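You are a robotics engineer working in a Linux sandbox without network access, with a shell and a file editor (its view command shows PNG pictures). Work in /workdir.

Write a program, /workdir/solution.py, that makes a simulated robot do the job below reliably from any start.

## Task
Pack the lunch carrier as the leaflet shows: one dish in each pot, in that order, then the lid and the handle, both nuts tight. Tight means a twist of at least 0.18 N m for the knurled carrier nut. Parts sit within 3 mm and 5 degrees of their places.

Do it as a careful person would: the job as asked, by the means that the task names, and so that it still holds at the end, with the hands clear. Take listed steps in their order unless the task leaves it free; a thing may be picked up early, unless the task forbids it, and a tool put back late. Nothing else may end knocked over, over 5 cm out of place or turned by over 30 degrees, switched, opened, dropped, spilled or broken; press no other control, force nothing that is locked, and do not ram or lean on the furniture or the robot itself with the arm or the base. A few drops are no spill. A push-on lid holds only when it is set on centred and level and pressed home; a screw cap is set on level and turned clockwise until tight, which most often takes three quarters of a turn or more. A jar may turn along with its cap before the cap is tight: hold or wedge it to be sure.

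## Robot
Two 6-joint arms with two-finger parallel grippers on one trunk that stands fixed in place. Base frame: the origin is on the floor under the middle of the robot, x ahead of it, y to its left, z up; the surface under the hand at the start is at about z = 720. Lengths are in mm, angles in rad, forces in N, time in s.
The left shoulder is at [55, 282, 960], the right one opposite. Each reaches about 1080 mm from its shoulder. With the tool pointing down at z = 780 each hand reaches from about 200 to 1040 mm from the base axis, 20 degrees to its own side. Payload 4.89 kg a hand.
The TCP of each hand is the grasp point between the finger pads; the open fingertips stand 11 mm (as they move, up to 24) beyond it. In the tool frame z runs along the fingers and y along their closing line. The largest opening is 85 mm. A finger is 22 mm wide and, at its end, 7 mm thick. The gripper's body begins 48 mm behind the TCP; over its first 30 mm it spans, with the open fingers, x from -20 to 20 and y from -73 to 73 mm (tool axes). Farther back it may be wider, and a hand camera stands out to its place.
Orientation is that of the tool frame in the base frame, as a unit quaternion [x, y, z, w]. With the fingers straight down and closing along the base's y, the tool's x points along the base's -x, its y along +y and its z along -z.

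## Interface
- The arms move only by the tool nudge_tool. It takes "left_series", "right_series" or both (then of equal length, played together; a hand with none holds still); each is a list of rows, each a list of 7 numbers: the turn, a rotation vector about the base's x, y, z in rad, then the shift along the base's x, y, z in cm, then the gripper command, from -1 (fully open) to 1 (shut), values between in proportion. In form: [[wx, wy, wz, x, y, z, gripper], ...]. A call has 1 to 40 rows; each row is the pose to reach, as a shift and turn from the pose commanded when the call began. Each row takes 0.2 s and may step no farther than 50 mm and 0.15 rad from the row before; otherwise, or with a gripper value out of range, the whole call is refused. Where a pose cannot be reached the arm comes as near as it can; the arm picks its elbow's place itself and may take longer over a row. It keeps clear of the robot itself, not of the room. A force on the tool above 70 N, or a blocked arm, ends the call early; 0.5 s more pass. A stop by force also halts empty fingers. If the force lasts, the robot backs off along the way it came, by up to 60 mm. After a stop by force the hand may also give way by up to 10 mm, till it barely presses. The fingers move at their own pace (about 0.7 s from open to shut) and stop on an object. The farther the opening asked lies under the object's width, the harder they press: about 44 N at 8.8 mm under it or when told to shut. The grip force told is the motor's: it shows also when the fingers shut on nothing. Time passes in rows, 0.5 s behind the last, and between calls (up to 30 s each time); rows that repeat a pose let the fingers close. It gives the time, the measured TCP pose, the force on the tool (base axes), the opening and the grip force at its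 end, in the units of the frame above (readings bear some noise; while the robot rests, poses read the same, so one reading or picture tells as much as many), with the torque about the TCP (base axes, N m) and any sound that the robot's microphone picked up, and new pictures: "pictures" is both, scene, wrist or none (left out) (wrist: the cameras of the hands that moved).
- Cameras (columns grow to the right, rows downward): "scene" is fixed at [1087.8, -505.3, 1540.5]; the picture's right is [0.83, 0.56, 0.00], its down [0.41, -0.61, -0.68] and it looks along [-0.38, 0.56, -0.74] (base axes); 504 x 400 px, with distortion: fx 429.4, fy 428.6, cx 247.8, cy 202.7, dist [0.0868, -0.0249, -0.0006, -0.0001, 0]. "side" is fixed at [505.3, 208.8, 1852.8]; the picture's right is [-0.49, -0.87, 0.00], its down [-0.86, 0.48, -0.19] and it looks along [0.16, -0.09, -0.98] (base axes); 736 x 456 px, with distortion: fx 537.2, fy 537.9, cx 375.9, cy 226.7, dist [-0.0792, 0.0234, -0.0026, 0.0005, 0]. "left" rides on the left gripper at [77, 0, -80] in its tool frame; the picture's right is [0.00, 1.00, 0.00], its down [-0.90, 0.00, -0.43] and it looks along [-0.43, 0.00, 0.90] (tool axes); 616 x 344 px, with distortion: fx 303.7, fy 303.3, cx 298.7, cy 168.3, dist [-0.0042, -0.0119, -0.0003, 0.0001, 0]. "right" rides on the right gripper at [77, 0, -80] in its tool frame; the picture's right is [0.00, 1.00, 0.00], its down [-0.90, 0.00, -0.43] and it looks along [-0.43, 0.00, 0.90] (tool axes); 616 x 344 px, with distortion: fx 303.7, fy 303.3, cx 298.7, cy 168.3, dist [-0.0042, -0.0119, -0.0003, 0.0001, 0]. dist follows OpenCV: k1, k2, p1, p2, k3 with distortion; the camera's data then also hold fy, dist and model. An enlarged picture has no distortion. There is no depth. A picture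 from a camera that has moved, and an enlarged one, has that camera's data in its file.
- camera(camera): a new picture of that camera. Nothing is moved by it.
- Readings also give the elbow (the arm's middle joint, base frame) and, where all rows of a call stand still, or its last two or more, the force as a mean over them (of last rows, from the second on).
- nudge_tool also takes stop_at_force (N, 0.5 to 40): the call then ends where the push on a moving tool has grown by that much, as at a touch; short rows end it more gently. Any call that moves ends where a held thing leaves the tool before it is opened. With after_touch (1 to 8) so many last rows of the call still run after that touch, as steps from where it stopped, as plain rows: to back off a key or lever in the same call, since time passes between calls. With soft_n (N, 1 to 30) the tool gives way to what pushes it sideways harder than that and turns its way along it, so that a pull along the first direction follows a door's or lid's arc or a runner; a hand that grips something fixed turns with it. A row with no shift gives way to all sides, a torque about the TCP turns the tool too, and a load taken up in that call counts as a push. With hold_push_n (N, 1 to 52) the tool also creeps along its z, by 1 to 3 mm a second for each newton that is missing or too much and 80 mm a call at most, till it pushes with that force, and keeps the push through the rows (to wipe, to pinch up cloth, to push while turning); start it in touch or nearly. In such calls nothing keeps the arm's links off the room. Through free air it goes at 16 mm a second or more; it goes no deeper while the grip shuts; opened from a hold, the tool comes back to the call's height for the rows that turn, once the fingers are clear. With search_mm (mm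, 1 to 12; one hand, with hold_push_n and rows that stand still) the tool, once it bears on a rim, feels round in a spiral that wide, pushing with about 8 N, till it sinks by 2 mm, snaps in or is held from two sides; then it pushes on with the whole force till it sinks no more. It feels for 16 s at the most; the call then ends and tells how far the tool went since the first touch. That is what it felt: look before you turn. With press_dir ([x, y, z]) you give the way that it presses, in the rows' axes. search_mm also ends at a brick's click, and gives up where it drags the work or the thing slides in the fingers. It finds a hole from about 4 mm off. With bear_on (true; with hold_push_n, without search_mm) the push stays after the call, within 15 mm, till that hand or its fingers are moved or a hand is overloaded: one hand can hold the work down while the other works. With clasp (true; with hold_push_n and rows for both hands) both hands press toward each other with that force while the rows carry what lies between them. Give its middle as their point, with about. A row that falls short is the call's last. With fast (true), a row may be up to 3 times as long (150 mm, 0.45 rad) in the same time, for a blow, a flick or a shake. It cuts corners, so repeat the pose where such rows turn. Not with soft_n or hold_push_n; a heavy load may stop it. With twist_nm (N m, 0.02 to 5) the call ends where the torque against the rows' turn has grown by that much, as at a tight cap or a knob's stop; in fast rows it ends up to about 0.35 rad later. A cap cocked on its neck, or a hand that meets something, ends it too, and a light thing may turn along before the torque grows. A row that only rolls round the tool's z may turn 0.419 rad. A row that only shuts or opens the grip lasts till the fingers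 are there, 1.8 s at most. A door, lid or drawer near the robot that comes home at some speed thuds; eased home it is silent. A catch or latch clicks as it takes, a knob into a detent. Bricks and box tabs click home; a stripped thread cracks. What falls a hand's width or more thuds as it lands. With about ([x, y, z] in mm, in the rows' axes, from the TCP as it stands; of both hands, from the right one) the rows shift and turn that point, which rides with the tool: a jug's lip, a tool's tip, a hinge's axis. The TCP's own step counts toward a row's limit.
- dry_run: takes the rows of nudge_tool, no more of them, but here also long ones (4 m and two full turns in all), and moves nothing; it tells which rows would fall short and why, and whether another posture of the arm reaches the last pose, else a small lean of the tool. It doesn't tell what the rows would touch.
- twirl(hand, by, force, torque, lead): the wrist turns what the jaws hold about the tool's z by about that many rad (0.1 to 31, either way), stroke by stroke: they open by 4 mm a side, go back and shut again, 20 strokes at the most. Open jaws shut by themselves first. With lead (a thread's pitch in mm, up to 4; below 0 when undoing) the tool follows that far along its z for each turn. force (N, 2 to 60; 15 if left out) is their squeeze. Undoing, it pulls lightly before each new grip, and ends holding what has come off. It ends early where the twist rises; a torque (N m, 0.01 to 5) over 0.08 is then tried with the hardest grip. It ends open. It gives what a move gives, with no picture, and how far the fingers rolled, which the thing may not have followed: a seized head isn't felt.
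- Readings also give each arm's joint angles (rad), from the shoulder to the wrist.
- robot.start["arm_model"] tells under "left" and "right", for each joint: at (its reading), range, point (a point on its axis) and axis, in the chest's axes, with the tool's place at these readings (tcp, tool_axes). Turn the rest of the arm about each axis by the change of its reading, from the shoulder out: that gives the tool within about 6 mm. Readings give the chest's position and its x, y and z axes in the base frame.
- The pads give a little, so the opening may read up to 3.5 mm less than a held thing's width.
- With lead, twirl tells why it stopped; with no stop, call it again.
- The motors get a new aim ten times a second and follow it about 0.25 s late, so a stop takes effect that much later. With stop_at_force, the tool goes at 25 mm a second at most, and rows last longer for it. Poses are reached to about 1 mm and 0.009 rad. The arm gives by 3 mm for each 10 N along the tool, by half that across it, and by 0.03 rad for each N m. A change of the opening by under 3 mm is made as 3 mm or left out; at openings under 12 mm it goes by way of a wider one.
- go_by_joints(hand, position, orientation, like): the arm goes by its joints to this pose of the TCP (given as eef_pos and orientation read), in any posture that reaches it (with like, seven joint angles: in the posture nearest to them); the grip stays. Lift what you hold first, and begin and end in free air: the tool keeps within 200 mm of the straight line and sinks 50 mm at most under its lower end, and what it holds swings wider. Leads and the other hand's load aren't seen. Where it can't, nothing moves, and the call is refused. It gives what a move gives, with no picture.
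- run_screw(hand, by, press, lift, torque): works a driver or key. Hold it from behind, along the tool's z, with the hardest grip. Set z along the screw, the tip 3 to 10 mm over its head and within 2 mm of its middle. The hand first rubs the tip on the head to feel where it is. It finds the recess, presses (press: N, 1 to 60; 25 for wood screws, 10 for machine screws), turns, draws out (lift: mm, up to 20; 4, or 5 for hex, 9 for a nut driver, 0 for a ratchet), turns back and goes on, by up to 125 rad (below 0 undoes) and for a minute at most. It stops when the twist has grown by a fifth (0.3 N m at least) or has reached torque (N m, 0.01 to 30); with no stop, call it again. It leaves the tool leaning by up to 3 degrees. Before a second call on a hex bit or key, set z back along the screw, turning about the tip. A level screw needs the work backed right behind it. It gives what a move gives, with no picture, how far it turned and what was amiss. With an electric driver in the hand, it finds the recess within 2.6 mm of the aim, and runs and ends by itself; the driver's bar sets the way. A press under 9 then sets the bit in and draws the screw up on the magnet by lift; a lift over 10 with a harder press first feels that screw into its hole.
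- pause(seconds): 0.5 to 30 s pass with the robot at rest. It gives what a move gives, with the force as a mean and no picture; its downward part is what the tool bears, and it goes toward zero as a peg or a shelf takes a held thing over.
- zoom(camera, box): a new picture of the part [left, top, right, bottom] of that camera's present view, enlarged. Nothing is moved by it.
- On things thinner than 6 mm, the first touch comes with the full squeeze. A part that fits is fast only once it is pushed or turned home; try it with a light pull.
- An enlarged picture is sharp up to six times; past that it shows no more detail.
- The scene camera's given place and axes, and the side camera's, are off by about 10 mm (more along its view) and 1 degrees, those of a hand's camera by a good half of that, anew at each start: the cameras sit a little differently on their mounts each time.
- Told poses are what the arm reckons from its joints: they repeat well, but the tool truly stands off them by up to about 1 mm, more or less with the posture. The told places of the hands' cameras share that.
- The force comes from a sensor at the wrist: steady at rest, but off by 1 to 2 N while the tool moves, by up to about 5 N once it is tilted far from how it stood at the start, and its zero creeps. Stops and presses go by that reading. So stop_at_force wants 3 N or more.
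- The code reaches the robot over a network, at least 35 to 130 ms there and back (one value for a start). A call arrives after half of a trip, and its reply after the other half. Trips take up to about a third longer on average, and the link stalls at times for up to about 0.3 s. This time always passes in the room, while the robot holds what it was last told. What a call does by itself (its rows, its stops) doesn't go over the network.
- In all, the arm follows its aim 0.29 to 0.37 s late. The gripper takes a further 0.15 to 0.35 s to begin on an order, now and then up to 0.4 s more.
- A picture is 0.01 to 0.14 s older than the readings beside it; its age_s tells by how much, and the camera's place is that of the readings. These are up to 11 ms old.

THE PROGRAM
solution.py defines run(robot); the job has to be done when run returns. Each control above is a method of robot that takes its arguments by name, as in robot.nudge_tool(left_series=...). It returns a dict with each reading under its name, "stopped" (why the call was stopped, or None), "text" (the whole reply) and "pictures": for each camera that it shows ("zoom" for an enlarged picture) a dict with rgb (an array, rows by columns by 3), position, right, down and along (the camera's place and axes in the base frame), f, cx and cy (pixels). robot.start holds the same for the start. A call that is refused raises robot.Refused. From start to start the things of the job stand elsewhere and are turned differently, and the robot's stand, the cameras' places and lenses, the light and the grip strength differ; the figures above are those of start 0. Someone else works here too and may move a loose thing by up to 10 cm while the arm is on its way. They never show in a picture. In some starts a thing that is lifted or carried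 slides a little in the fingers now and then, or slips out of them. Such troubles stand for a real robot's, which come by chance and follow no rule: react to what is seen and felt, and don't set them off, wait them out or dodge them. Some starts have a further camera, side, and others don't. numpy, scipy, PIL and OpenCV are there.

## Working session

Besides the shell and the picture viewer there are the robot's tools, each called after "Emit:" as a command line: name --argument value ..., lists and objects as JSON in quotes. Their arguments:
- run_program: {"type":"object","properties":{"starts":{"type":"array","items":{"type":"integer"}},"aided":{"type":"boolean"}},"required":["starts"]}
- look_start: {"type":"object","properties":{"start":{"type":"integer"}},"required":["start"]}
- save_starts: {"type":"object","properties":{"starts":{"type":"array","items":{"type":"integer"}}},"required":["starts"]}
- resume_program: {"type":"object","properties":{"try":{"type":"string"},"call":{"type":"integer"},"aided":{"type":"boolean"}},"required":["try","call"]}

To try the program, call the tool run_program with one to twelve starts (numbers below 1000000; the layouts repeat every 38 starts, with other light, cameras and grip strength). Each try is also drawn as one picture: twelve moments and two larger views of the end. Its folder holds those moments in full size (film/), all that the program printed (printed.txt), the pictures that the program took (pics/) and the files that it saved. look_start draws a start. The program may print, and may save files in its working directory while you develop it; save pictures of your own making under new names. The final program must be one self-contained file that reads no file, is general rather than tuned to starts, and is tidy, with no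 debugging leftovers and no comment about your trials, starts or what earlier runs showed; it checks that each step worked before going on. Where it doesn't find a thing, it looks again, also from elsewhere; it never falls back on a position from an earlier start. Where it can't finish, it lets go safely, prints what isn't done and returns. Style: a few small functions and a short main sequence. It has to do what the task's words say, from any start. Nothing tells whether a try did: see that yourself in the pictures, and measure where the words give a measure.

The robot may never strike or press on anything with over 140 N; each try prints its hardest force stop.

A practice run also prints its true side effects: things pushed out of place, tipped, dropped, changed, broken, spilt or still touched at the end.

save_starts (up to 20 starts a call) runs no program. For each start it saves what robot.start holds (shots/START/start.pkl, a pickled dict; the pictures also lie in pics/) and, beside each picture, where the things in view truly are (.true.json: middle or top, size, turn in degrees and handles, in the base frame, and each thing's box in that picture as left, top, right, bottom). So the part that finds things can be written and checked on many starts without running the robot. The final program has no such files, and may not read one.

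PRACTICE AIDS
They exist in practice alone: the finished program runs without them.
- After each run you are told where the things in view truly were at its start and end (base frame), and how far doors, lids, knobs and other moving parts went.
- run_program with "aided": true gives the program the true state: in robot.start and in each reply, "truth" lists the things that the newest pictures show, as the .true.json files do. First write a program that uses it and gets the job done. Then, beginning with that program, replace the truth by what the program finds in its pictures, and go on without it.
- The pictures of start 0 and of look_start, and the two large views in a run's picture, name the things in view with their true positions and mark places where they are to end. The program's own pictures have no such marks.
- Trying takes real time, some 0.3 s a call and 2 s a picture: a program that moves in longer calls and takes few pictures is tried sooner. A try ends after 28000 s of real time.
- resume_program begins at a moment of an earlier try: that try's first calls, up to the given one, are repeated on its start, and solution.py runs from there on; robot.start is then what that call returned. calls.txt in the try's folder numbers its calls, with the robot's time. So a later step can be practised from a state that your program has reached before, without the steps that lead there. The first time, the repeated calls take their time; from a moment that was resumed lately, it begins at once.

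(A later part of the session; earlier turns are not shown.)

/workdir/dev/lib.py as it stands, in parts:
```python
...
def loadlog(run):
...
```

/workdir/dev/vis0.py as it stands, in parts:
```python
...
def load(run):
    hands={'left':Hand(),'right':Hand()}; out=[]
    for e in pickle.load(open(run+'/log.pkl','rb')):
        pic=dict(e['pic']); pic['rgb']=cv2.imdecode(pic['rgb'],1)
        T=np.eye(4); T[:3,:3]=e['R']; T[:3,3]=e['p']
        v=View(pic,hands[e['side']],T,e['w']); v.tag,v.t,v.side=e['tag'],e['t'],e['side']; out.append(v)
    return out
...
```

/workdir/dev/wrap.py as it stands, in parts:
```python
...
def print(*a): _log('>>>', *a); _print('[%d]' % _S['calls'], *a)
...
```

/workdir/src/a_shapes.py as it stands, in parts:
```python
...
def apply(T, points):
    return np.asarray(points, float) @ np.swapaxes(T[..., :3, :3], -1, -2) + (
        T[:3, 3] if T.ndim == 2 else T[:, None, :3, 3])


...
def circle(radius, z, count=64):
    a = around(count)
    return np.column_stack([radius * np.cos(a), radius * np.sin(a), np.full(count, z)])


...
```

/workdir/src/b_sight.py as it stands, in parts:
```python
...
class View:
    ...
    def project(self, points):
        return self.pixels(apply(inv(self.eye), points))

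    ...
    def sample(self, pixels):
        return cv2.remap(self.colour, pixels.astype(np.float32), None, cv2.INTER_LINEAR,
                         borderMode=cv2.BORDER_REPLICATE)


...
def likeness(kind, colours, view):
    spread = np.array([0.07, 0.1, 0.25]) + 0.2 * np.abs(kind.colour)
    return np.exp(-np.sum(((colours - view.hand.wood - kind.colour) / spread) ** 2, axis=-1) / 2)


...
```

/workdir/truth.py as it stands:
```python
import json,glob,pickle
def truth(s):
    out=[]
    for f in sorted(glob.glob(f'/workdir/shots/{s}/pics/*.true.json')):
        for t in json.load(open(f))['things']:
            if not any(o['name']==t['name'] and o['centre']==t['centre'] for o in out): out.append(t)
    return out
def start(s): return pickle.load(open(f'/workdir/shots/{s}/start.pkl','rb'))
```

View /tmp/a.png

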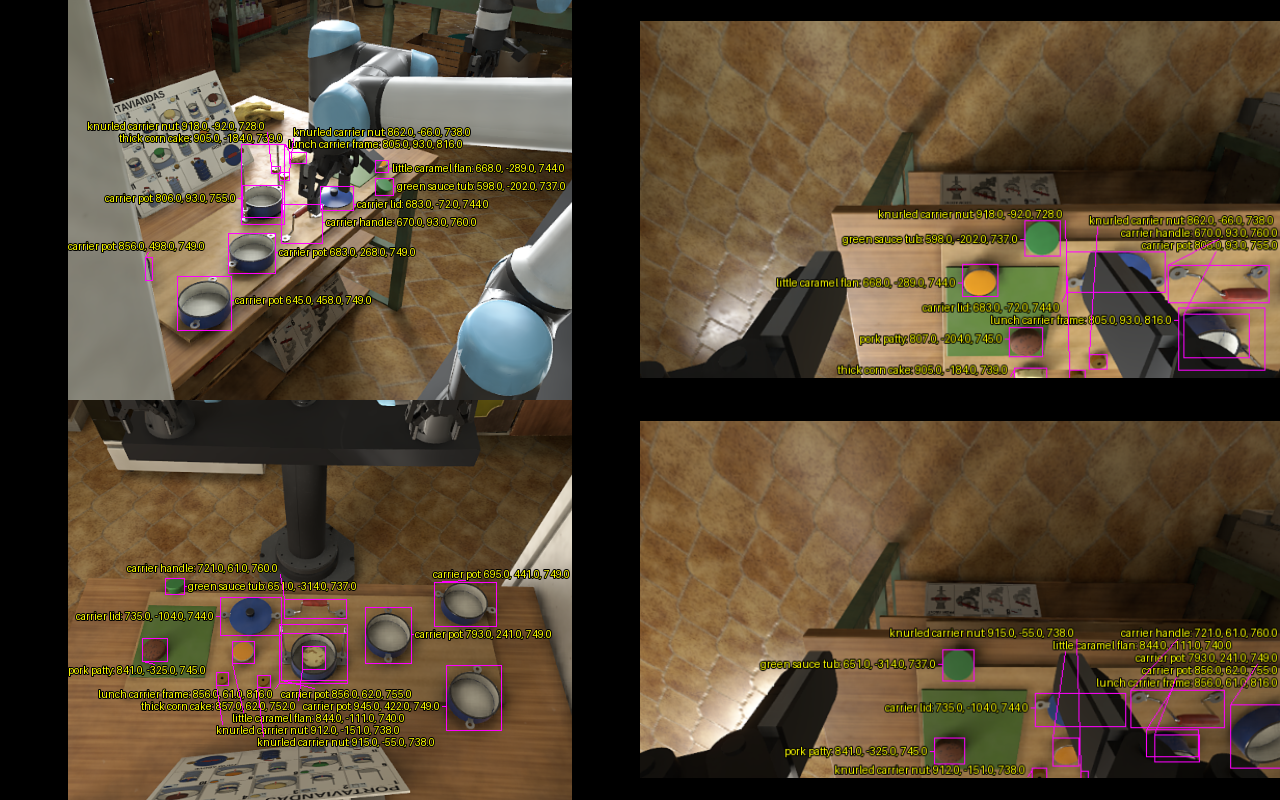

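```bash
cd /workdir && for s in 133 138; do sed -n '/TURN/,$p' runs/020_start$s/log.txt | grep -v "torque\|twist" | cut -c1-330 | head -24; echo; done; cat > dev/t26.py <<'EOF'
from lib import *
import collections
R=collections.defaultdict(list)
for run in sorted(glob.glob('/workdir/runs/020_*')):
    st=pickle.load(open(run+'/log.pkl','rb'))['states']
    if not st: continue
    woods=dict(zip(('left','right'),[h[1] for h in list(st.values())[0]['hands']]))
    for e in loadlog(run.split('/')[-1]):
        if e['tag']!='rec' or e['t'] is None or e['score']<.5: continue
        k=e['K']; good=norm(apply(e['T'],k.middle)-e['t']['centre'])<8; q=[]
        for v in e['get']()[:2]:
            v.hand.wood=woods[v.hand.side]
            pts=apply(e['T'],np.vstack([circle(f*k.patch[0],k.patch[1],16) for f in (.4,.7)]))
            q.append(likeness(k,np.median(v.sample(v.project(pts)[None])[0],axis=0),v))
        R[k.name,bool(good)].append(max(q))
for k in sorted(R): v=np.sort(R[k]); print(k,len(v),v[:10],'...','%.2f'%np.median(v),v[-8:])
EOF
python dev/t26.py
```

```text
[ 593   910 p175] TURN
[ 595   916 p175]    stop left  [733.7, 151.2, 1007.5] [-10.2, 14.2, 2.7] 35.2 ['left hand out of reach, approached as far as the arm can: row 10 (row 10: the arm would meet the other arm; short by 6.0 mm and 0.017 rad)']
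[ 596   918 p175] >>> Trying again: the left arm fell short.
[ 600   926 p175] >>> Trying again: the right arm fell short.
[ 604   929 p177]  see handle right match 0.89 [902.3 -16.3 879.4] yaw -88.7 tilt 0.7 ERR [-0.8 -1.6 -0. ] yaw 0.3 tilt 0.7 0.1s
[ 604   929 p177]    carrier 0.86 [902.8 -16.7 729.3] yaw -89.0 tilt 0.0 ERR [-1.2 -0.7 -1. ] yaw -0.0 tilt 0.0
[ 608   934 p179]  see nut right match 0.96 [904.4 -84.7 889.6] yaw 104.0 tilt 0.0 ERR [-0.6 -0.7 -0.4] yaw 0.0 tilt 0.0 0.1s
[ 613   943 p181]  see nut left match 0.91 [902.2  51.3 888.7] yaw -81.9 tilt 0.0 ERR [ 0.2 -0.7 -1.3] yaw 0.0 tilt 0.0 0.1s
[ 613   943 p181] TURN
[ 619   953 p183]    measure nut 0.91 [901.8  51.4 889.2] yaw -89.0 tilt 0.0 ERR [-0.2 -0.6 -0.8] yaw 0.0 tilt 0.0
[ 625   962 p185]    measure nut 0.94 [901.9  51.4 889.2] yaw -89.0 tilt 0.0 ERR [-0.1 -0.6 -0.8] yaw 0.0 tilt 0.0
[ 633   974 p187]    measure nut 0.94 [904.2 -84.8 889.9] yaw 91.0 tilt 0.0 ERR [-0.8 -0.8 -0.1] yaw 0.0 tilt 0.0
[ 639   983 p189]    measure nut 0.94 [904.1 -84.7 889.9] yaw 91.0 tilt 0.0 ERR [-0.9 -0.7 -0.1] yaw 0.0 tilt 0.0
[ 987  1682 p189] tighten right strokes 39 0.08 0.09 0.01 0.11 0.10 0.09 0.06 0.13 0.14 0.06 0.14 0.10 0.08 0.11 0.08 0.14 0.16 0.13 0.07 0.08 0.15 0.17 0.08 0.18 0.07 False
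[1017  1732 p189] tighten left strokes 40 0.14 0.03 0.08 0.12 0.11 0.12 0.14 0.07 0.11 0.11 0.11 0.12 0.11 0.13 0.11 0.10 0.11 0.09 0.13 0.11 0.11 0.12 0.13 0.12 0.16 False
[1047  1786 p189] tighten right strokes 40.0 0.08 0.11 0.11 0.09 0.12 0.12 0.11 0.14 0.09 0.10 0.13 0.15 0.14 0.10 0.09 0.10 0.12 0.04 0.15 0.18 0.13 0.20 0.17 0.20 0.08 False
[1067  1822 p189] tighten left strokes 41.0 0.11 0.20 0.12 0.11 0.15 0.10 0.16 0.21 0.17 0.14 0.12 0.18 0.14 0.40 0.43 True
[1067  1822 p189] >>> tight left 41.0 0.43
[1091  1864 p189] tighten right strokes 41.0 0.04 0.16 0.12 0.19 0.25 0.03 0.11 0.10 0.17 0.04 0.13 0.07 0.06 0.14 0.18 0.24 0.36 0.44 0.45 True
[1091  1864 p189] >>> tight right 41.0 0.45
[1097  1872 p191]    measure nut 0.83 [902.   50.6 882.4] yaw -89.0 tilt 0.0 ERR [ 0.  -0.4 -0.6] yaw 0.0 tilt 0.0
[1101  1876 p193]    measure nut 0.87 [903.6 -85.4 883.4] yaw 91.0 tilt 0.0 ERR [-0.4 -0.4  0.4] yaw 0.0 tilt 0.0
[1101  1876 p193] nuts [array([ 68.63,  -0.31, 154.1 ]), array([-67.36,   0.41, 153.12])]
[1101  1876 p193] >>> The carrier is packed, and both nuts are tight.

[ 625  1054 p179] TURN
[ 627  1061 p179]    stop left  [638.8, 203.1, 1016.6] [-10.0, 7.6, 2.3] 34.8 ['left hand out of reach, approached as far as the arm can: row 9 (row 9: the arm would meet the other arm; short by 16.0 mm and 0.07 rad)']
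[ 628  1063 p179] >>> Trying again: the left arm fell short.
[ 635  1076 p181]  see handle left match 0.85 [826.1  24.2 879. ] yaw -97.1 tilt 0.0 ERR [ 0.1 -0.8 -0.4] yaw -0.1 tilt 0.0 0.1s
[ 635  1076 p181]    carrier 0.80 [826.2  23.3 729.1] yaw 83.0 tilt 0.0 ERR [ 0.2 -0.7 -1.1] yaw -0.0 tilt 0.0
[ 640  1086 p183]  see nut right match 0.82 [818.1 -44.7 889. ] yaw 86.4 tilt 0.0 ERR [ 0.1 -1.7 -1. ] yaw 0.0 tilt 0.0 1.5s
[ 645  1097 p185]  see nut left match 0.94 [835.1  90.8 889. ] yaw -106.1 tilt 0.0 ERR [ 0.1 -1.2 -1. ] yaw 0.0 tilt 0.0 0.1s
[ 645  1097 p185] TURN
[ 651  1107 p187]    measure nut 0.87 [834.6  91.  889.1] yaw -97.0 tilt 0.0 ERR [-0.4 -1.  -0.9] yaw 0.0 tilt 0.0
[ 657  1116 p189]    measure nut 0.93 [834.4  91.4 889.4] yaw -97.0 tilt 0.0 ERR [-0.6 -0.6 -0.6] yaw 0.0 tilt 0.0
[ 665  1128 p191]    measure nut 0.87 [818.6 -44.5 889.3] yaw 83.0 tilt 0.0 ERR [ 0.6 -1.5 -0.7] yaw 0.0 tilt 0.0
[ 671  1137 p193]    measure nut 0.77 [818.9 -44.4 889.2] yaw 83.0 tilt 0.0 ERR [ 0.9 -1.4 -0.8] yaw 0.0 tilt 0.0
[1011  1828 p193] tighten right strokes 38 0.08 0.10 0.08 0.10 0.06 0.01 0.11 0.03 0.06 0.09 0.03 0.11 0.11 0.10 0.12 0.10 0.09 0.14 0.09 0.11 0.09 0.13 0.14 0.12 0.11 False
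[1041  1879 p193] tighten left strokes 39 0.06 0.05 0.09 0.01 0.02 0.04 0.03 0.05 0.09 0.08 0.08 0.01 0.03 0.04 0.06 0.07 0.09 0.08 0.11 0.11 0.06 0.05 0.09 0.04 0.11 False
[1071  1932 p193] tighten right strokes 39.0 0.11 0.12 0.15 0.13 0.12 0.13 0.10 0.09 0.12 0.13 0.14 0.07 0.14 0.16 0.08 0.13 0.12 0.11 0.13 0.18 0.11 0.14 0.16 0.13 0.09 False
[1101  1984 p193] tighten left strokes 40.0 0.13 0.14 0.13 0.11 0.15 0.09 0.12 0.19 0.09 0.15 0.13 0.14 0.11 0.21 0.17 0.18 0.14 0.15 0.18 0.17 0.13 0.09 0.19 0.10 0.13 False
[1121  2020 p193] tighten right strokes 40.0 0.15 0.12 0.12 0.17 0.14 0.18 0.19 0.22 0.18 0.13 0.19 0.28 0.37 0.32 0.32 True
[1121  2020 p193] >>> tight right 40.0 0.37
[1150  2071 p193] tighten left strokes 41.0 0.20 0.16 0.16 0.22 0.23 0.17 0.18 0.13 0.22 0.28 0.26 0.24 0.23 0.16 0.14 0.03 0.09 -0.05 0.14 0.20 0.35 0.42 0.29 0.33 True
[1150  2071 p193] >>> tight left 41.0 0.42
[1156  2078 p195]    measure nut 0.79 [833.6  89.9 882.8] yaw -97.0 tilt 0.0 ERR [-0.4 -0.1 -0.2] yaw 0.0 tilt 0.0
[1160  2083 p197]    measure nut 0.78 [820.  -45.8 882.5] yaw 83.0 tilt 0.0 ERR [ 1.  -0.8 -0.5] yaw 0.0 tilt 0.0
[1160  2083 p197] nuts [array([-69.38,  -2.26, 153.34]), array([ 66.96,   0.85, 153.68])]
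[1160  2083 p197] >>> The carrier is packed, and both nuts are tight.

('corn cake', True) 56 [0.69 0.69 0.7  0.75 0.85 0.88 0.9  0.91 0.92 0.92] ... 0.96 [0.99 0.99 0.99 0.99 0.99 0.99 0.99 0.99]
('flan', True) 25 [0.48 0.48 0.49 0.56 0.59 0.6  0.62 0.63 0.67 0.68] ... 0.76 [0.81 0.83 0.87 0.89 0.91 0.92 0.92 0.96]
('frame', True) 26 [0.52 0.68 0.77 0.77 0.79 0.83 0.83 0.85 0.86 0.88] ... 0.93 [0.97 0.97 0.97 0.98 0.98 0.98 0.99 0.99]
('handle', True) 92 [0.69 0.79 0.8  0.81 0.82 0.83 0.84 0.85 0.85 0.85] ... 0.91 [0.99 0.99 0.99 0.99 0.99 0.99 0.99 1.  ]
('lid', True) 37 [0.84 0.86 0.87 0.88 0.89 0.89 0.89 0.89 0.89 0.9 ] ... 0.95 [0.99 0.99 0.99 0.99 1.   1.   1.   1.  ]
('nut', False) 49 [0. 0. 0. 0. 0. 0. 0. 0. 0. 0.] ... 0.00 [0. 0. 0. 0. 0. 0. 0. 0.]
('nut', True) 49 [0.56 0.6  0.6  0.66 0.68 0.69 0.69 0.71 0.71 0.72] ... 0.83 [0.92 0.92 0.92 0.92 0.92 0.93 0.94 0.96]
('pork patty', False) 8 [0.97 0.98 0.99 0.99 0.99 0.99 0.99 1.  ] ... 0.99 [0.97 0.98 0.99 0.99 0.99 0.99 0.99 1.  ]
('pork patty', True) 74 [0.75 0.84 0.86 0.92 0.92 0.93 0.93 0.93 0.94 0.94] ... 0.98 [0.99 0.99 1.   1.   1.   1.   1.   1.  ]
('pot', False) 11 [0.14 0.14 0.15 0.15 0.15 0.15 0.15 0.16 0.16 0.19] ... 0.15 [0.15 0.15 0.15 0.15 0.16 0.16 0.19 0.23]
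('pot', True) 309 [0.01 0.01 0.01 0.01 0.02 0.02 0.02 0.03 0.03 0.04] ... 0.96 [1. 1. 1. 1. 1. 1. 1. 1.]
('sauce tub', True) 25 [0.66 0.77 0.81 0.81 0.87 0.87 0.89 0.92 0.92 0.93] ... 0.94 [0.97 0.97 0.97 0.97 0.97 0.98 0.98 0.99]
```

```bash
cd /workdir; wc -l src/*; cat src/a_shapes.py
```

```text
  289 src/a_shapes.py
  258 src/b_sight.py
  159 src/c_hand.py
  381 src/d_job.py
  144 src/e_nuts.py
   24 src/f_main.py
 1255 total
"""Packs the lunch carrier: four pots with a dish in each, the lid, the handle and two nuts.

The parts are found by colour and measured by fitting their shapes to the edges in the hand
cameras' pictures. Lengths are in mm and angles in rad; a pose is a 4 x 4 matrix.
"""
import math
from dataclasses import dataclass, replace
from functools import lru_cache
from itertools import islice

import cv2
import numpy as np
from numpy.linalg import inv, norm
from scipy.optimize import least_squares
from scipy.spatial.transform import Rotation

X, Y, Z = np.eye(3)


class Trouble(Exception):
    """A step did not work, and may be tried again."""


class GiveUp(Exception):
    """The job cannot be finished."""


# ---------------------------------------------------------------- geometry

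def pose(place=(0, 0, 0), turn=(0, 0, 0)):
    T = np.eye(4)
    T[:3, :3] = Rotation.from_rotvec(turn).as_matrix()
    T[:3, 3] = place
    return T


def turned(angle, axis=Z):
    return pose(turn=angle * axis)


def apply(T, points):
    return np.asarray(points, float) @ np.swapaxes(T[..., :3, :3], -1, -2) + (
        T[:3, 3] if T.ndim == 2 else T[:, None, :3, 3])


def unit(v):
    return v / np.maximum(norm(v, axis=-1, keepdims=True), 1e-9)


def rotvec(T):
    return Rotation.from_matrix(T[:3, :3]).as_rotvec()


def swing(a, b):
    """The shortest turn from direction a to direction b."""
    return unit(np.cross(a, b)) * math.acos(np.clip(a @ b, -1, 1))


def tilt(T):
    return math.acos(np.clip(T[2, 2], -1, 1))


def heading(T):
    return math.atan2(T[1, 0] - T[0, 1], T[0, 0] + T[1, 1])


def levelled(T, pivot):
    """T turned level about this point of its own."""
    return pose(apply(T, pivot), swing(T[:3, 2], Z)) @ pose(turn=rotvec(T)) @ pose(-pivot)


def raised(T, height):
    return pose(height * Z) @ T


def distance(a, b):
    return norm(a[:3, 3] - b[:3, 3])


def around(count):
    return (np.arange(count) - count // 2) * math.tau / count


def circle(radius, z, count=64):
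    a = around(count)
    return np.column_stack([radius * np.cos(a), radius * np.sin(a), np.full(count, z)])


@dataclass(eq=False)
class Piece:
    """A convex body of revolution, perhaps with a bore."""
    profile: list       # (radius, height) pairs
    T: np.ndarray = None
    bore: float = -1
    rings: list = ()    # (radius, height) of the circles that show on its top
    outline: float = 0  # how far its outline can be trusted to show: polished flanks mirror the table
    weight: float = 1   # of its edges in a fit

    def __post_init__(self):
        self.T = pose() if self.T is None else self.T
        radii, heights = zip(*self.profile)
        self.tube = np.r_[inv(self.T).ravel(), self.bore, max(radii), min(heights), max(heights)]
        self.skin = apply(self.T, np.vstack([circle(r, z) for r, z in self.profile]))
        self.loops = [apply(self.T, circle(r, z)) for r, z in self.rings]


def rod(start, end, radius, **more):
    line = np.subtract(end, start)
    return Piece([(radius, 0), (radius, norm(line))], pose(start, swing(Z, unit(line))), **more)


def tubes(pieces, T):
    """The pieces at pose T as plain tubes, one a row: base-to-tube matrix, radii and heights."""
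    rows = np.array([piece.tube for piece in pieces])
    rows[:, :16] = (rows[:, :16].reshape(-1, 4, 4) @ inv(T)).reshape(-1, 16)
    return rows


def blocked(solids, eye, points):
    """For each tube and point, whether the tube stands between the point and the eye."""
    frames, (bore, radius, low, high) = solids[:, :16].reshape(-1, 4, 4), solids[:, 16:].T[..., None]
    a = apply(frames, points)
    d = apply(frames, [eye]) - a + 1e-9
    first, last = np.clip(np.sort([(low + 0.3 - a[..., 2]) / d[..., 2],
                                   (high - 0.3 - a[..., 2]) / d[..., 2]], axis=0), 0, 1)
    aa, ad, dd = (p[..., 0] * q[..., 0] + p[..., 1] * q[..., 1] for p, q in ((a, a), (a, d), (d, d)))
    r0, r1, least = (np.sqrt(abs(aa + 2 * t * ad + t * t * dd))
                     for t in (first, last, np.clip(-ad / dd, first, last)))
    return (last > first) & (least < radius - 0.3) & (np.maximum(r0, r1) > bore + 0.3)


def clearance(solids, points):
    """The least distance from any of the points to any of the tubes."""
    frames, (bore, radius, low, high) = solids[:, :16].reshape(-1, 4, 4), solids[:, 16:].T[..., None]
    a = apply(frames, points)
    r, z = np.hypot(a[..., 0], a[..., 1]), a[..., 2]
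    return np.maximum(np.maximum(r - radius, bore - r), np.maximum(low - z, z - high)).min(initial=99)


# ---------------------------------------------------------------- the parts

BOARD = 730                     # about the height of what the parts stand on
DOWN = turned(math.pi, Y)       # fingers straight down, the camera on the robot's side
ROD_X, ROD_TOP = 68, 171.5      # the frame's rods; each part's x runs through its two ears
POT_SEAT, POT_STEP, POT_FLOOR, LID_SEAT, HANDLE_SEAT = 6, 34, 6, 142, 150
NUT_START, NUT_SEAT, NUT_PITCH = 160, 153.5, 1.0


def fingertip(width):
    """How far the fingertips stand beyond the TCP at this opening."""
    return 24 - 57.15 * (0.9948 - math.sqrt(1 - (width / 114.3 - 0.102) ** 2))


@dataclass
class Grip:
    width: float        # of what is between the fingers
    squeeze: float      # the opening to ask for
    wide: float         # the opening to come with
    loose: float        # the opening to let go with
    point: tuple        # where the pads meet the part
    bite: float         # how far the fingertips reach past that point
    ways: list          # turns of the whole grasp: (about the part's axis, of the hand, lean, its axis)

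    def pose(self, swivel, spin, lean, axis):
        """The tool's pose in the part's frame."""
        rise = 5 * abs(math.sin(lean))      # keeps the corner of a leaning finger off the table
        return (turned(swivel) @ pose(self.point + (rise if abs(lean) < 2 else -2 - rise) * Z) @ turned(spin)
                @ turned(lean, axis) @ DOWN @ pose((self.bite - fingertip(self.width)) * Z))


@dataclass(eq=False)
class Kind:
    name: str
    pieces: list        # its origin is the middle of its foot
    colour: tuple       # log red/green, log blue/green and log brightness, against the wood
    patch: tuple        # radius and height of the patch that has this colour
    grip: Grip
    spins: int          # in how many ways, turned about its axis, it may be taken and put down
    entry: float = None     # the height at which a rod enters it
    shading: float = 1      # how much brightness counts in its edges, beside colour

    def __post_init__(self):
        self.points = np.vstack([piece.skin[::4] for piece in self.pieces])
        self.middle = Z * self.points[:, 2].max() / 2
        self.radius = norm(self.points - self.middle, axis=1).max()
        self.eared = self.spins <= 2


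def ears(radius, top, tab):
    return [piece for side in (1, -1) for piece in (
        Piece([(radius, top - 4), (radius, top)], pose(side * ROD_X * X), bore=4, rings=[(radius, top), (4, top)]),
        Piece([(6.5, top - 4), (6.5, top + 1)], pose(side * tab * X)))]


def leaning(most, swivels=(0,), spins=(0,), axis=Y):
    sizes = 0, 0.1, 0.2, 0.3, 0.45, 0.6, 0.8, 1, 1.3, 1.6, 1.9, 2.2
    leans = sorted({side * lean for lean in sizes for side in (1, -1) if lean <= most})
    return [(swivel, spin, lean, axis) for lean in leans for swivel in swivels for spin in spins]


def dish(name, pieces, colour, width, squeeze, height, bite):
    return Kind(name, pieces, colour, (width / 2 - 1, 20),
                Grip(width, squeeze, width + 16, width + 6, (0, 0, height), bite, leaning(1.0)), 24, shading=0.35)


THREADS = [Piece([(3.05, 150), (3.05, ROD_TOP - 1), (2.2, ROD_TOP)], pose(s * ROD_X * X), outline=1) for s in (1, -1)]
FRAME = Kind('frame', [Piece([(58, 0), (58, 6)], rings=[(58, 6)])] + THREADS + [
    piece for s in (1, -1) for piece in (rod((s * ROD_X, 0, 6), (s * ROD_X, 0, 150), 2.85, outline=1),
                                         Piece([(11, 0), (11, 7)], pose(s * 60 * X)))],
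             (-0.2, 0.32, 0.2), (58, 6), None, 1)
POT = Kind('pot', [Piece([(54.05, 35.5), (54.05, 37.4)], bore=50.9, rings=[(54.05, 37.4), (50.9, 37.4)]),
                   Piece([(53.5, 4), (53.5, 35.5)], bore=51, rings=[(54.05, 35.5), (50.9, 35.5)], weight=0.6),
                   Piece([(49, 0), (49, 6)])] + ears(9.5, 30, 59),
           (-0.18, 0.26, 0.25), (50, 20),
           Grip(5, 0, 30, 16, (0, 52.3, 28), 8, leaning(0.3, (0, 0.2, -0.2), around(2))), 2, entry=26)
LID = Kind('lid', [Piece([(55, 4), (55, 7)], rings=[(55, 6.7)]), Piece([(49, 0), (49, 4)]),
                   Piece([(11, 18), (11, 26.5), (9.5, 28)], outline=0.5), Piece([(7.5, 7), (7.5, 18)])]
           + ears(9.5, 8, 57), (-0.48, 0.84, -0.25), (55, 8),
           Grip(22, 0, 45, 36, (0, 0, 22), 9, leaning(0.45, spins=[math.pi / 2])), 2, entry=4)
HANDLE = Kind('handle', [Piece([(7, -31), (8.75, -20), (8.75, 20), (7, 31)], pose(52.5 * Z, swing(Z, X)), outline=1)] + [
    piece for s in (1, -1) for piece in (rod((s * 35, 0, 15), (s * 35, 0, 52), 2.5),
                                         rod((s * 56, 0, 4), (s * 35, 0, 15), 2.5))] + ears(12, 4, 56),
              (0.5, 0.17, -0.43), (14, 55),
              Grip(17.5, 0, 36, 30, (0, 0, 52.5), 14, leaning(0.45, axis=X)), 2, entry=0)
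NUT = Kind('nut', [Piece([(13.5, 7), (13.5, 16)], rings=[(3, 16), (13.5, 16)], outline=0.7),
                   Piece([(6, 0), (6, 7)], outline=0.7)], (0.08, -0.46, -0.3), (13.5, 12),
           Grip(27, 24, 42, 35, (0, 0, 11.5), 4, leaning(2.2)), 24, entry=0, shading=0.6)
DISHES = [
    dish('corn cake', [Piece([(26, 0), (28, 4.6), (27.8, 15), (25.4, 18.5), (19, 23)], outline=1)],
         (-0.14, 0.05, 0.42), 56, 49.5, 11, 6),
    dish('pork patty', [Piece([(25.2, 0), (27, 4.8), (27, 13.4), (26, 16.2), (23, 20)], outline=1)],
         (0.17, 0.13, -0.35), 54, 51, 11, 6),
    dish('sauce tub', [Piece([(24.5, 17.7), (24.5, 22)], outline=1), Piece([(18.6, 0), (23.4, 17.7)], outline=1)],
         (-0.75, -0.13, -0.08), 49, 47, 18, 12),
    dish('flan', [Piece([(27, 19), (27, 20)], rings=[(27, 20), (23.9, 20)]), Piece([(21, 0), (25.5, 19)])],
         (0.15, -0.5, 0.03), 54, 47, 18, 12)]


class Part:
    """One thing: its pose is kept relative to what carries it, a hand or the frame, if any."""

    def __init__(self, kind):
        self.kind, self.on, self.local = kind, None, None
        self.home = self.seat = None        # where it was picked up, and its place in the frame

    @property
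    def known(self):
        return self.local is not None and getattr(self.on, 'known', True)

    @property
    def T(self):
        return self.local if self.on is None else self.on.T @ self.local

    @T.setter
    def T(self, T):
        self.local = T if self.on is None else inv(self.on.T) @ T

    def rest_on(self, carrier):
        T, self.on = self.T, carrier
        self.T = T

    @property
    def middle(self):
        return apply(self.T, self.kind.middle)

    @property
    def points(self):
        return apply(self.T, self.kind.points)


def solids_of(parts):
    return np.vstack([np.empty((0, 20))] + [tubes(part.kind.pieces, part.T) for part in parts])


@lru_cache(maxsize=None)
def gripper(width):
    """The gripper's pieces and points on their surfaces, in the tool frame."""
    tip, bars = fingertip(width), []
    for side in (1, -1):
        for half, out, back, radius in ((11, 4, 4, 4), (11, 5, 12, 5), (11, 6, 21, 6), (11, 7, 31, 7),
                                        (20, 14, 47, 13)):
            bars.append((np.array([-half, side * (width / 2 + out), tip - back]), 2 * half * X, radius))
        bars.append((np.array([-20, side * (width / 3 + 27), -58]), 40 * X, 18))
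    bars += [(np.array([-57, 0, -98]), 157 * X, 25), (-132 * Z, 60 * Z, 38), (-260 * Z, 130 * Z, 46)]
    pieces = [rod(start, start + line, radius) for start, line, radius in bars]
    points = [apply(piece.T, circle(radius, z, max(8, radius)))
              for piece, (_, line, radius) in zip(pieces, bars)
              for z in np.linspace(0, norm(line), int(norm(line) / max(7, radius / 2)) + 1)]
    return pieces, np.vstack(points)
```

```bash
cd /workdir; cat src/b_sight.py
```

```text
# ---------------------------------------------------------------- seeing

WORK_AREA, CELL = ((460, 1080), (-560, 700)), 3     # where parts are looked for, and how finely
GOOD_MATCH, FAIR_MATCH = 0.6, 0.5


def camera_pose(picture):
    axes = Rotation.from_matrix(np.column_stack([picture[k] for k in ('right', 'down', 'along')]))
    return pose(picture['position'], axes.as_rotvec())


class View:
    """One undistorted picture of a hand camera, as log colour ratios and log brightness."""

    def __init__(self, picture, hand):
        red, green, blue = cv2.split(cv2.GaussianBlur(np.log(picture['rgb'].astype(np.float32) + 12), (0, 0), 1))
        self.colour = cv2.merge([red - green, blue - green, (red + green + blue) / 3])
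        self.f, self.centre = picture['f'], np.array([picture['cx'], picture['cy']])
        self.hand, self.told = hand, camera_pose(picture)
        self.hidden_by = self.fingers = tubes(gripper(round(hand.width))[0][:12], hand.T)

    def behind(self, parts):
        """This view, minding what these parts hide."""
        self.hidden_by = np.vstack([self.fingers, solids_of(parts)])
        return self

    @property
    def eye(self):
        return self.told @ self.hand.mount

    def pixels(self, seen):
        return seen[..., :2] / np.maximum(seen[..., 2:], 1) * self.f + self.centre

    def project(self, points):
        return self.pixels(apply(inv(self.eye), points))

    def contains(self, pixels):
        return np.all((pixels > 3) & (pixels < np.array(self.colour.shape[1::-1]) - 4), axis=-1)

    def sample(self, pixels):
        return cv2.remap(self.colour, pixels.astype(np.float32), None, cv2.INTER_LINEAR,
                         borderMode=cv2.BORDER_REPLICATE)


def contours(kind, M, view):
    """Points on the part's outlines and rings, each with its normal in the picture, weight and piece."""
    eye, found = inv(M)[:3, 3], [np.zeros((0, 7))]
    for index, piece in enumerate(kind.pieces):
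        loops = [(ring, 1) for ring in piece.loops if unit(eye - ring[0]) @ piece.T[:3, 2] > 0.15]
        if piece.outline:
            hull = cv2.convexHull(view.pixels(apply(M, piece.skin)).astype(np.float32), returnPoints=False)
            loops.append((piece.skin[hull.ravel()], piece.outline))
        for loop, weight in loops:
            loop = np.vstack([loop, loop[:1]])
            steps = np.diff(view.pixels(apply(M, loop)), axis=0)
            arc = np.r_[0, np.cumsum(norm(steps, axis=1) + 1e-6)]
            count = int(np.clip(arc[-1] / 8, 18, 64))
            at = (np.arange(count) + 0.5) * arc[-1] / count
            found.append(np.column_stack([np.interp(at, arc, column) for column in loop.T] + [
                unit(steps[np.searchsorted(arc, at) - 1]) @ [[0, -1], [1, 0]],
                np.full(count, weight * piece.weight), np.full(count, index)]))
    return np.vstack(found)


def trace(kind, T, view):
    """The part's edges that this view should show: points, pixels, normals and weights."""
    rows = contours(kind, inv(view.eye) @ T, view)
    points = apply(T, rows[:, :3])
    pixels = view.project(points)
    hidden = blocked(np.vstack([tubes(kind.pieces, T), view.hidden_by]), view.eye[:3, 3], points)
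    hidden[rows[:, 6].astype(int), np.arange(len(rows))] = False
    keep = ~hidden.any(axis=0) & view.contains(pixels)
    return rows[keep, :3], pixels[keep], rows[keep, 3:5], rows[keep, 5]


def contrast(kind, step):
    return norm(step * np.float32([1.5, 1.5, kind.shading]), axis=-1)


def nearest_edges(kind, view, pixels, normals, reach):
    """For each point, the offset along its normal of a strong edge near it, and that edge's strength."""
    s = np.arange(-reach - 1, reach + 1.01, 0.5)
    line = pixels[:, None] + s[:, None] * normals[:, None]
    profile = sum(view.sample(line + k * normals[:, None, ::-1] * [1, -1]) for k in (-2, 0, 2)) / 3
    slope, s = contrast(kind, profile[:, 2:] - profile[:, :-2]), s[2:-2]
    before, here, after = slope[:, :-2], slope[:, 1:-1], slope[:, 2:]
    peaks = np.where((here >= before) & (here > after), here, 0)
    best = np.arange(len(pixels)), np.argmax(np.sqrt(peaks) * np.exp(-(s / reach) ** 2), axis=1)
    bend = np.minimum((before - 2 * here + after)[best], -1e-9)
    return s[best[1]] + np.clip(0.25 * (before - after)[best] / bend, -0.5, 0.5), peaks[best]


def fit(kind, views, T, reaches=(9, 6, 5, 4, 3, 2), free=(1,) * 6, with_mount=False):
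    """Moves T, and perhaps the camera's mount, till the part's edges lie on those in the views.

    free tells which turns and shifts of T, in the part's axes, are allowed.
    """
    for reach in reaches:
        stiffness = np.diag(np.where(np.r_[free, [with_mount] * 6], np.tile([40] * 3 + [0.03] * 3, 2), 1e12))
        pull = np.zeros(12)
        for view in views:
            points, pixels, normals, weights = trace(kind, T, view)
            if len(points) < 6:
                continue
            offsets, strengths = nearest_edges(kind, view, pixels, normals, reach)
            M = inv(view.eye) @ T
            seen = apply(M, points)
            g = np.column_stack([normals, -np.sum(normals * seen[:, :2], 1) / seen[:, 2]]) * view.f / seen[:, 2:]
            h = g @ M[:3, :3]
            J = np.hstack([np.cross(points, h), h, -np.cross(seen, g), -g])
            weights = weights * np.minimum(strengths / 0.08, 1) / (1 + (offsets / (0.35 * reach)) ** 2)
            stiffness += J.T @ (J * weights[:, None])
            pull += J.T @ (weights * offsets)
        step = np.linalg.solve(stiffness, pull)
        T = T @ pose(step[3:6], step[:3])
        if with_mount:
            views[0].hand.mount = views[0].hand.mount @ pose(step[9:], step[6:9])
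    return T


def match(kind, views, T, slack=1.6):
    """The share of the part's edges that lie on an edge of the picture, in the worst view."""
    shares = []
    for view in views:
        _, pixels, normals, weights = trace(kind, T, view)
        if len(pixels) < 8:
            return 0
        offsets, strengths = nearest_edges(kind, view, pixels, normals, 4)
        shares.append(np.average(np.minimum(strengths / 0.04, 1) / (1 + (offsets / slack) ** 4), weights=weights))
    return min(shares)


def polish(kind, views, first, free=(1,) * 6):
    """Shakes a fit loose from neighbouring edges: of many fits from nearby, the sharpest is kept."""
    T, best = first, match(kind, views, first, 1)
    for size in (1, 2.5) * 30:
        turn, shift = (size * np.random.normal(size=6) * free).reshape(2, 3)
        start = T @ turned(heading(inv(T) @ first)) @ pose(shift, turn / kind.radius)
        shaken = fit(kind, views, start, (5 + 2 * size, 5, 3, 2, 2), free)
        score = match(kind, views, shaken, 1)
        if score > best:
            best, T = score, shaken
    return T


def best_shift(kind, T, view, reach):
    """The shift in pixels that lays the part's edges best on those of the picture."""
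    _, pixels, normals, _ = trace(kind, T, view)
    if len(pixels) < 6:
        return np.zeros(2)
    some, s = slice(None, None, 1 + len(pixels) // 110), np.arange(-reach, reach + 1, 2.0)
    shifts = np.stack(np.meshgrid(s, s), axis=-1).reshape(-1, 1, 2)
    outer, inner = (view.sample(shifts + (pixels + k * normals)[some]) for k in (1.5, -1.5))
    return shifts[np.argmax(np.minimum(contrast(kind, outer - inner), 0.25).mean(axis=1)), 0]


def align(kind, views, T, reach=48, with_mount=False):
    """A coarse fit from farther off, by shifting only."""
    middle, mount = apply(T, kind.middle), views[0].hand.mount
    aims = [view.project(middle) + best_shift(kind, T, view, reach) for view in views]

    def misses(p):
        change = pose(p[3:6], p[6:] / 100) if with_mount else np.eye(4)
        return np.concatenate([view.pixels(apply(inv(view.eye @ change), middle + p[:3])) - aim
                               for view, aim in zip(views, aims)] + [p * np.repeat([0.2, 0.2, 2], 3)])

    p = least_squares(misses, np.zeros(9)).x
    if with_mount:
        views[0].hand.mount = mount @ pose(p[3:6], p[6:] / 100)
    return pose(p[:3]) @ T


def best_spin(kind, views, T):
    """T turned about its own axis till the ears or rods lie on edges."""
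    def evidence(spun):
        total = 0
        for view in views:
            _, pixels, normals, _ = trace(kind, spun, view)
            line = pixels[:, None] + np.array([-2.5, 2.5])[:, None] * normals[:, None]
            ends = view.sample(line) if len(line) else np.zeros((1, 2, 3))
            total += np.minimum(contrast(kind, ends[:, 1] - ends[:, 0]), 0.25).mean()
        return total
    return max((T @ turned(a / 2) for a in around(72)), key=evidence)


def postures(kind):
    """The ways in which the part may lie, the likeliest first."""
    if kind in (FRAME, HANDLE):
        return [turned(a / 2) for a in around(48 if kind is HANDLE else 12)]
    tilts = {NUT: [0.3, 0.7, 1.1, 1.57], DISHES[2]: [0.4, 0.9, 1.3]}.get(kind, [0.2, 0.45])
    return [np.eye(4)] + [turned(a) @ turned(lean, X) for lean in tilts for a in around(8)]


def nearest_spin(kind, T, wanted):
    """The pose that looks like T and is turned most like the wanted one."""
    angle = heading(inv(T) @ wanted)
    return T @ turned(round(angle / math.pi) * math.pi if kind.eared else angle)


def settle(kind, views, T):
    """The final fit. What may as well stand level is taken to stand level."""
    T = fit(kind, views, T, (6, 4, 3, 2))
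    level = fit(kind, views, levelled(T, kind.middle), (6, 4, 3, 2), (0, 0, 1, 1, 1, 1))
    return level if match(kind, views, level) > match(kind, views, T) - 0.04 else T


def recognise(kind, views, guess, enough=0.85):
    """The best pose of such a part near the guess, and how well it matches."""
    best = fit(kind, views, guess)
    score = match(kind, views, best)
    for posture in [pose(turn=rotvec(guess))] + postures(kind):
        if score > enough:
            break
        T = fit(kind, views, align(kind, views, pose(apply(guess, kind.middle)) @ posture @ pose(-kind.middle)))
        if kind.eared and kind is not HANDLE:
            T = fit(kind, views, best_spin(kind, views, T))
        share = match(kind, views, T)
        if share > score + 0.01:
            best, score = T, share
    best = settle(kind, views, best)
    return best, match(kind, views, best)


def table_map(view, height, area):
    """The picture laid flat on the plane at this height, and where it shows that plane."""
    grid = np.stack(np.meshgrid(*(np.arange(*span, CELL) for span in area), [height], indexing='ij'), axis=-1)[:, :, 0]
    pixels = view.project(grid)
    hidden = blocked(view.fingers, view.eye[:3, 3], grid[::4, ::4].reshape(-1, 3)).any(axis=0)
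    hidden = cv2.resize(hidden.reshape(grid[::4, ::4].shape[:2]).astype(np.float32), grid.shape[1::-1])
    return grid, view.sample(pixels), view.contains(pixels) & (hidden == 0)


def wood_colour(views):
    maps = [table_map(view, BOARD, ((600, 950), (-300, 450))) for view in views]
    colours = np.vstack([colour[shown] for _, colour, shown in maps])
    return np.median(colours[(colours[:, 0] > 0.05) & (colours[:, 1] < -0.1)], axis=0)


def likeness(kind, colours, view):
    spread = np.array([0.07, 0.1, 0.25]) + 0.2 * np.abs(kind.colour)
    return np.exp(-np.sum(((colours - view.hand.wood - kind.colour) / spread) ** 2, axis=-1) / 2)


def sightings(kind, views, foot):
    """Places where such a part's foot may be, by the colour and size of its patch, the best first."""
    radius, height = kind.patch
    r = norm(np.indices((61, 61)) - 30, axis=0) * CELL / radius
    disc, ring = (np.float32(mask / mask.sum()) for mask in (r < 0.85, (r > 1.2) & (r < 1.5)))
    best = 0
    for view in views:
        grid, colours, shown = table_map(view, foot + height, WORK_AREA)
        best = np.maximum(best, cv2.filter2D(np.float32(likeness(kind, colours, view) * shown), -1, disc - ring))
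    while best.max() > 0.04:
        near = norm(grid - grid[np.unravel_index(np.argmax(best), best.shape)], axis=-1) < kind.radius
        yield np.average(grid[near], axis=0, weights=np.maximum(best[near] - best.max() / 2, 0)) - height * Z
        best[near] = 0
```

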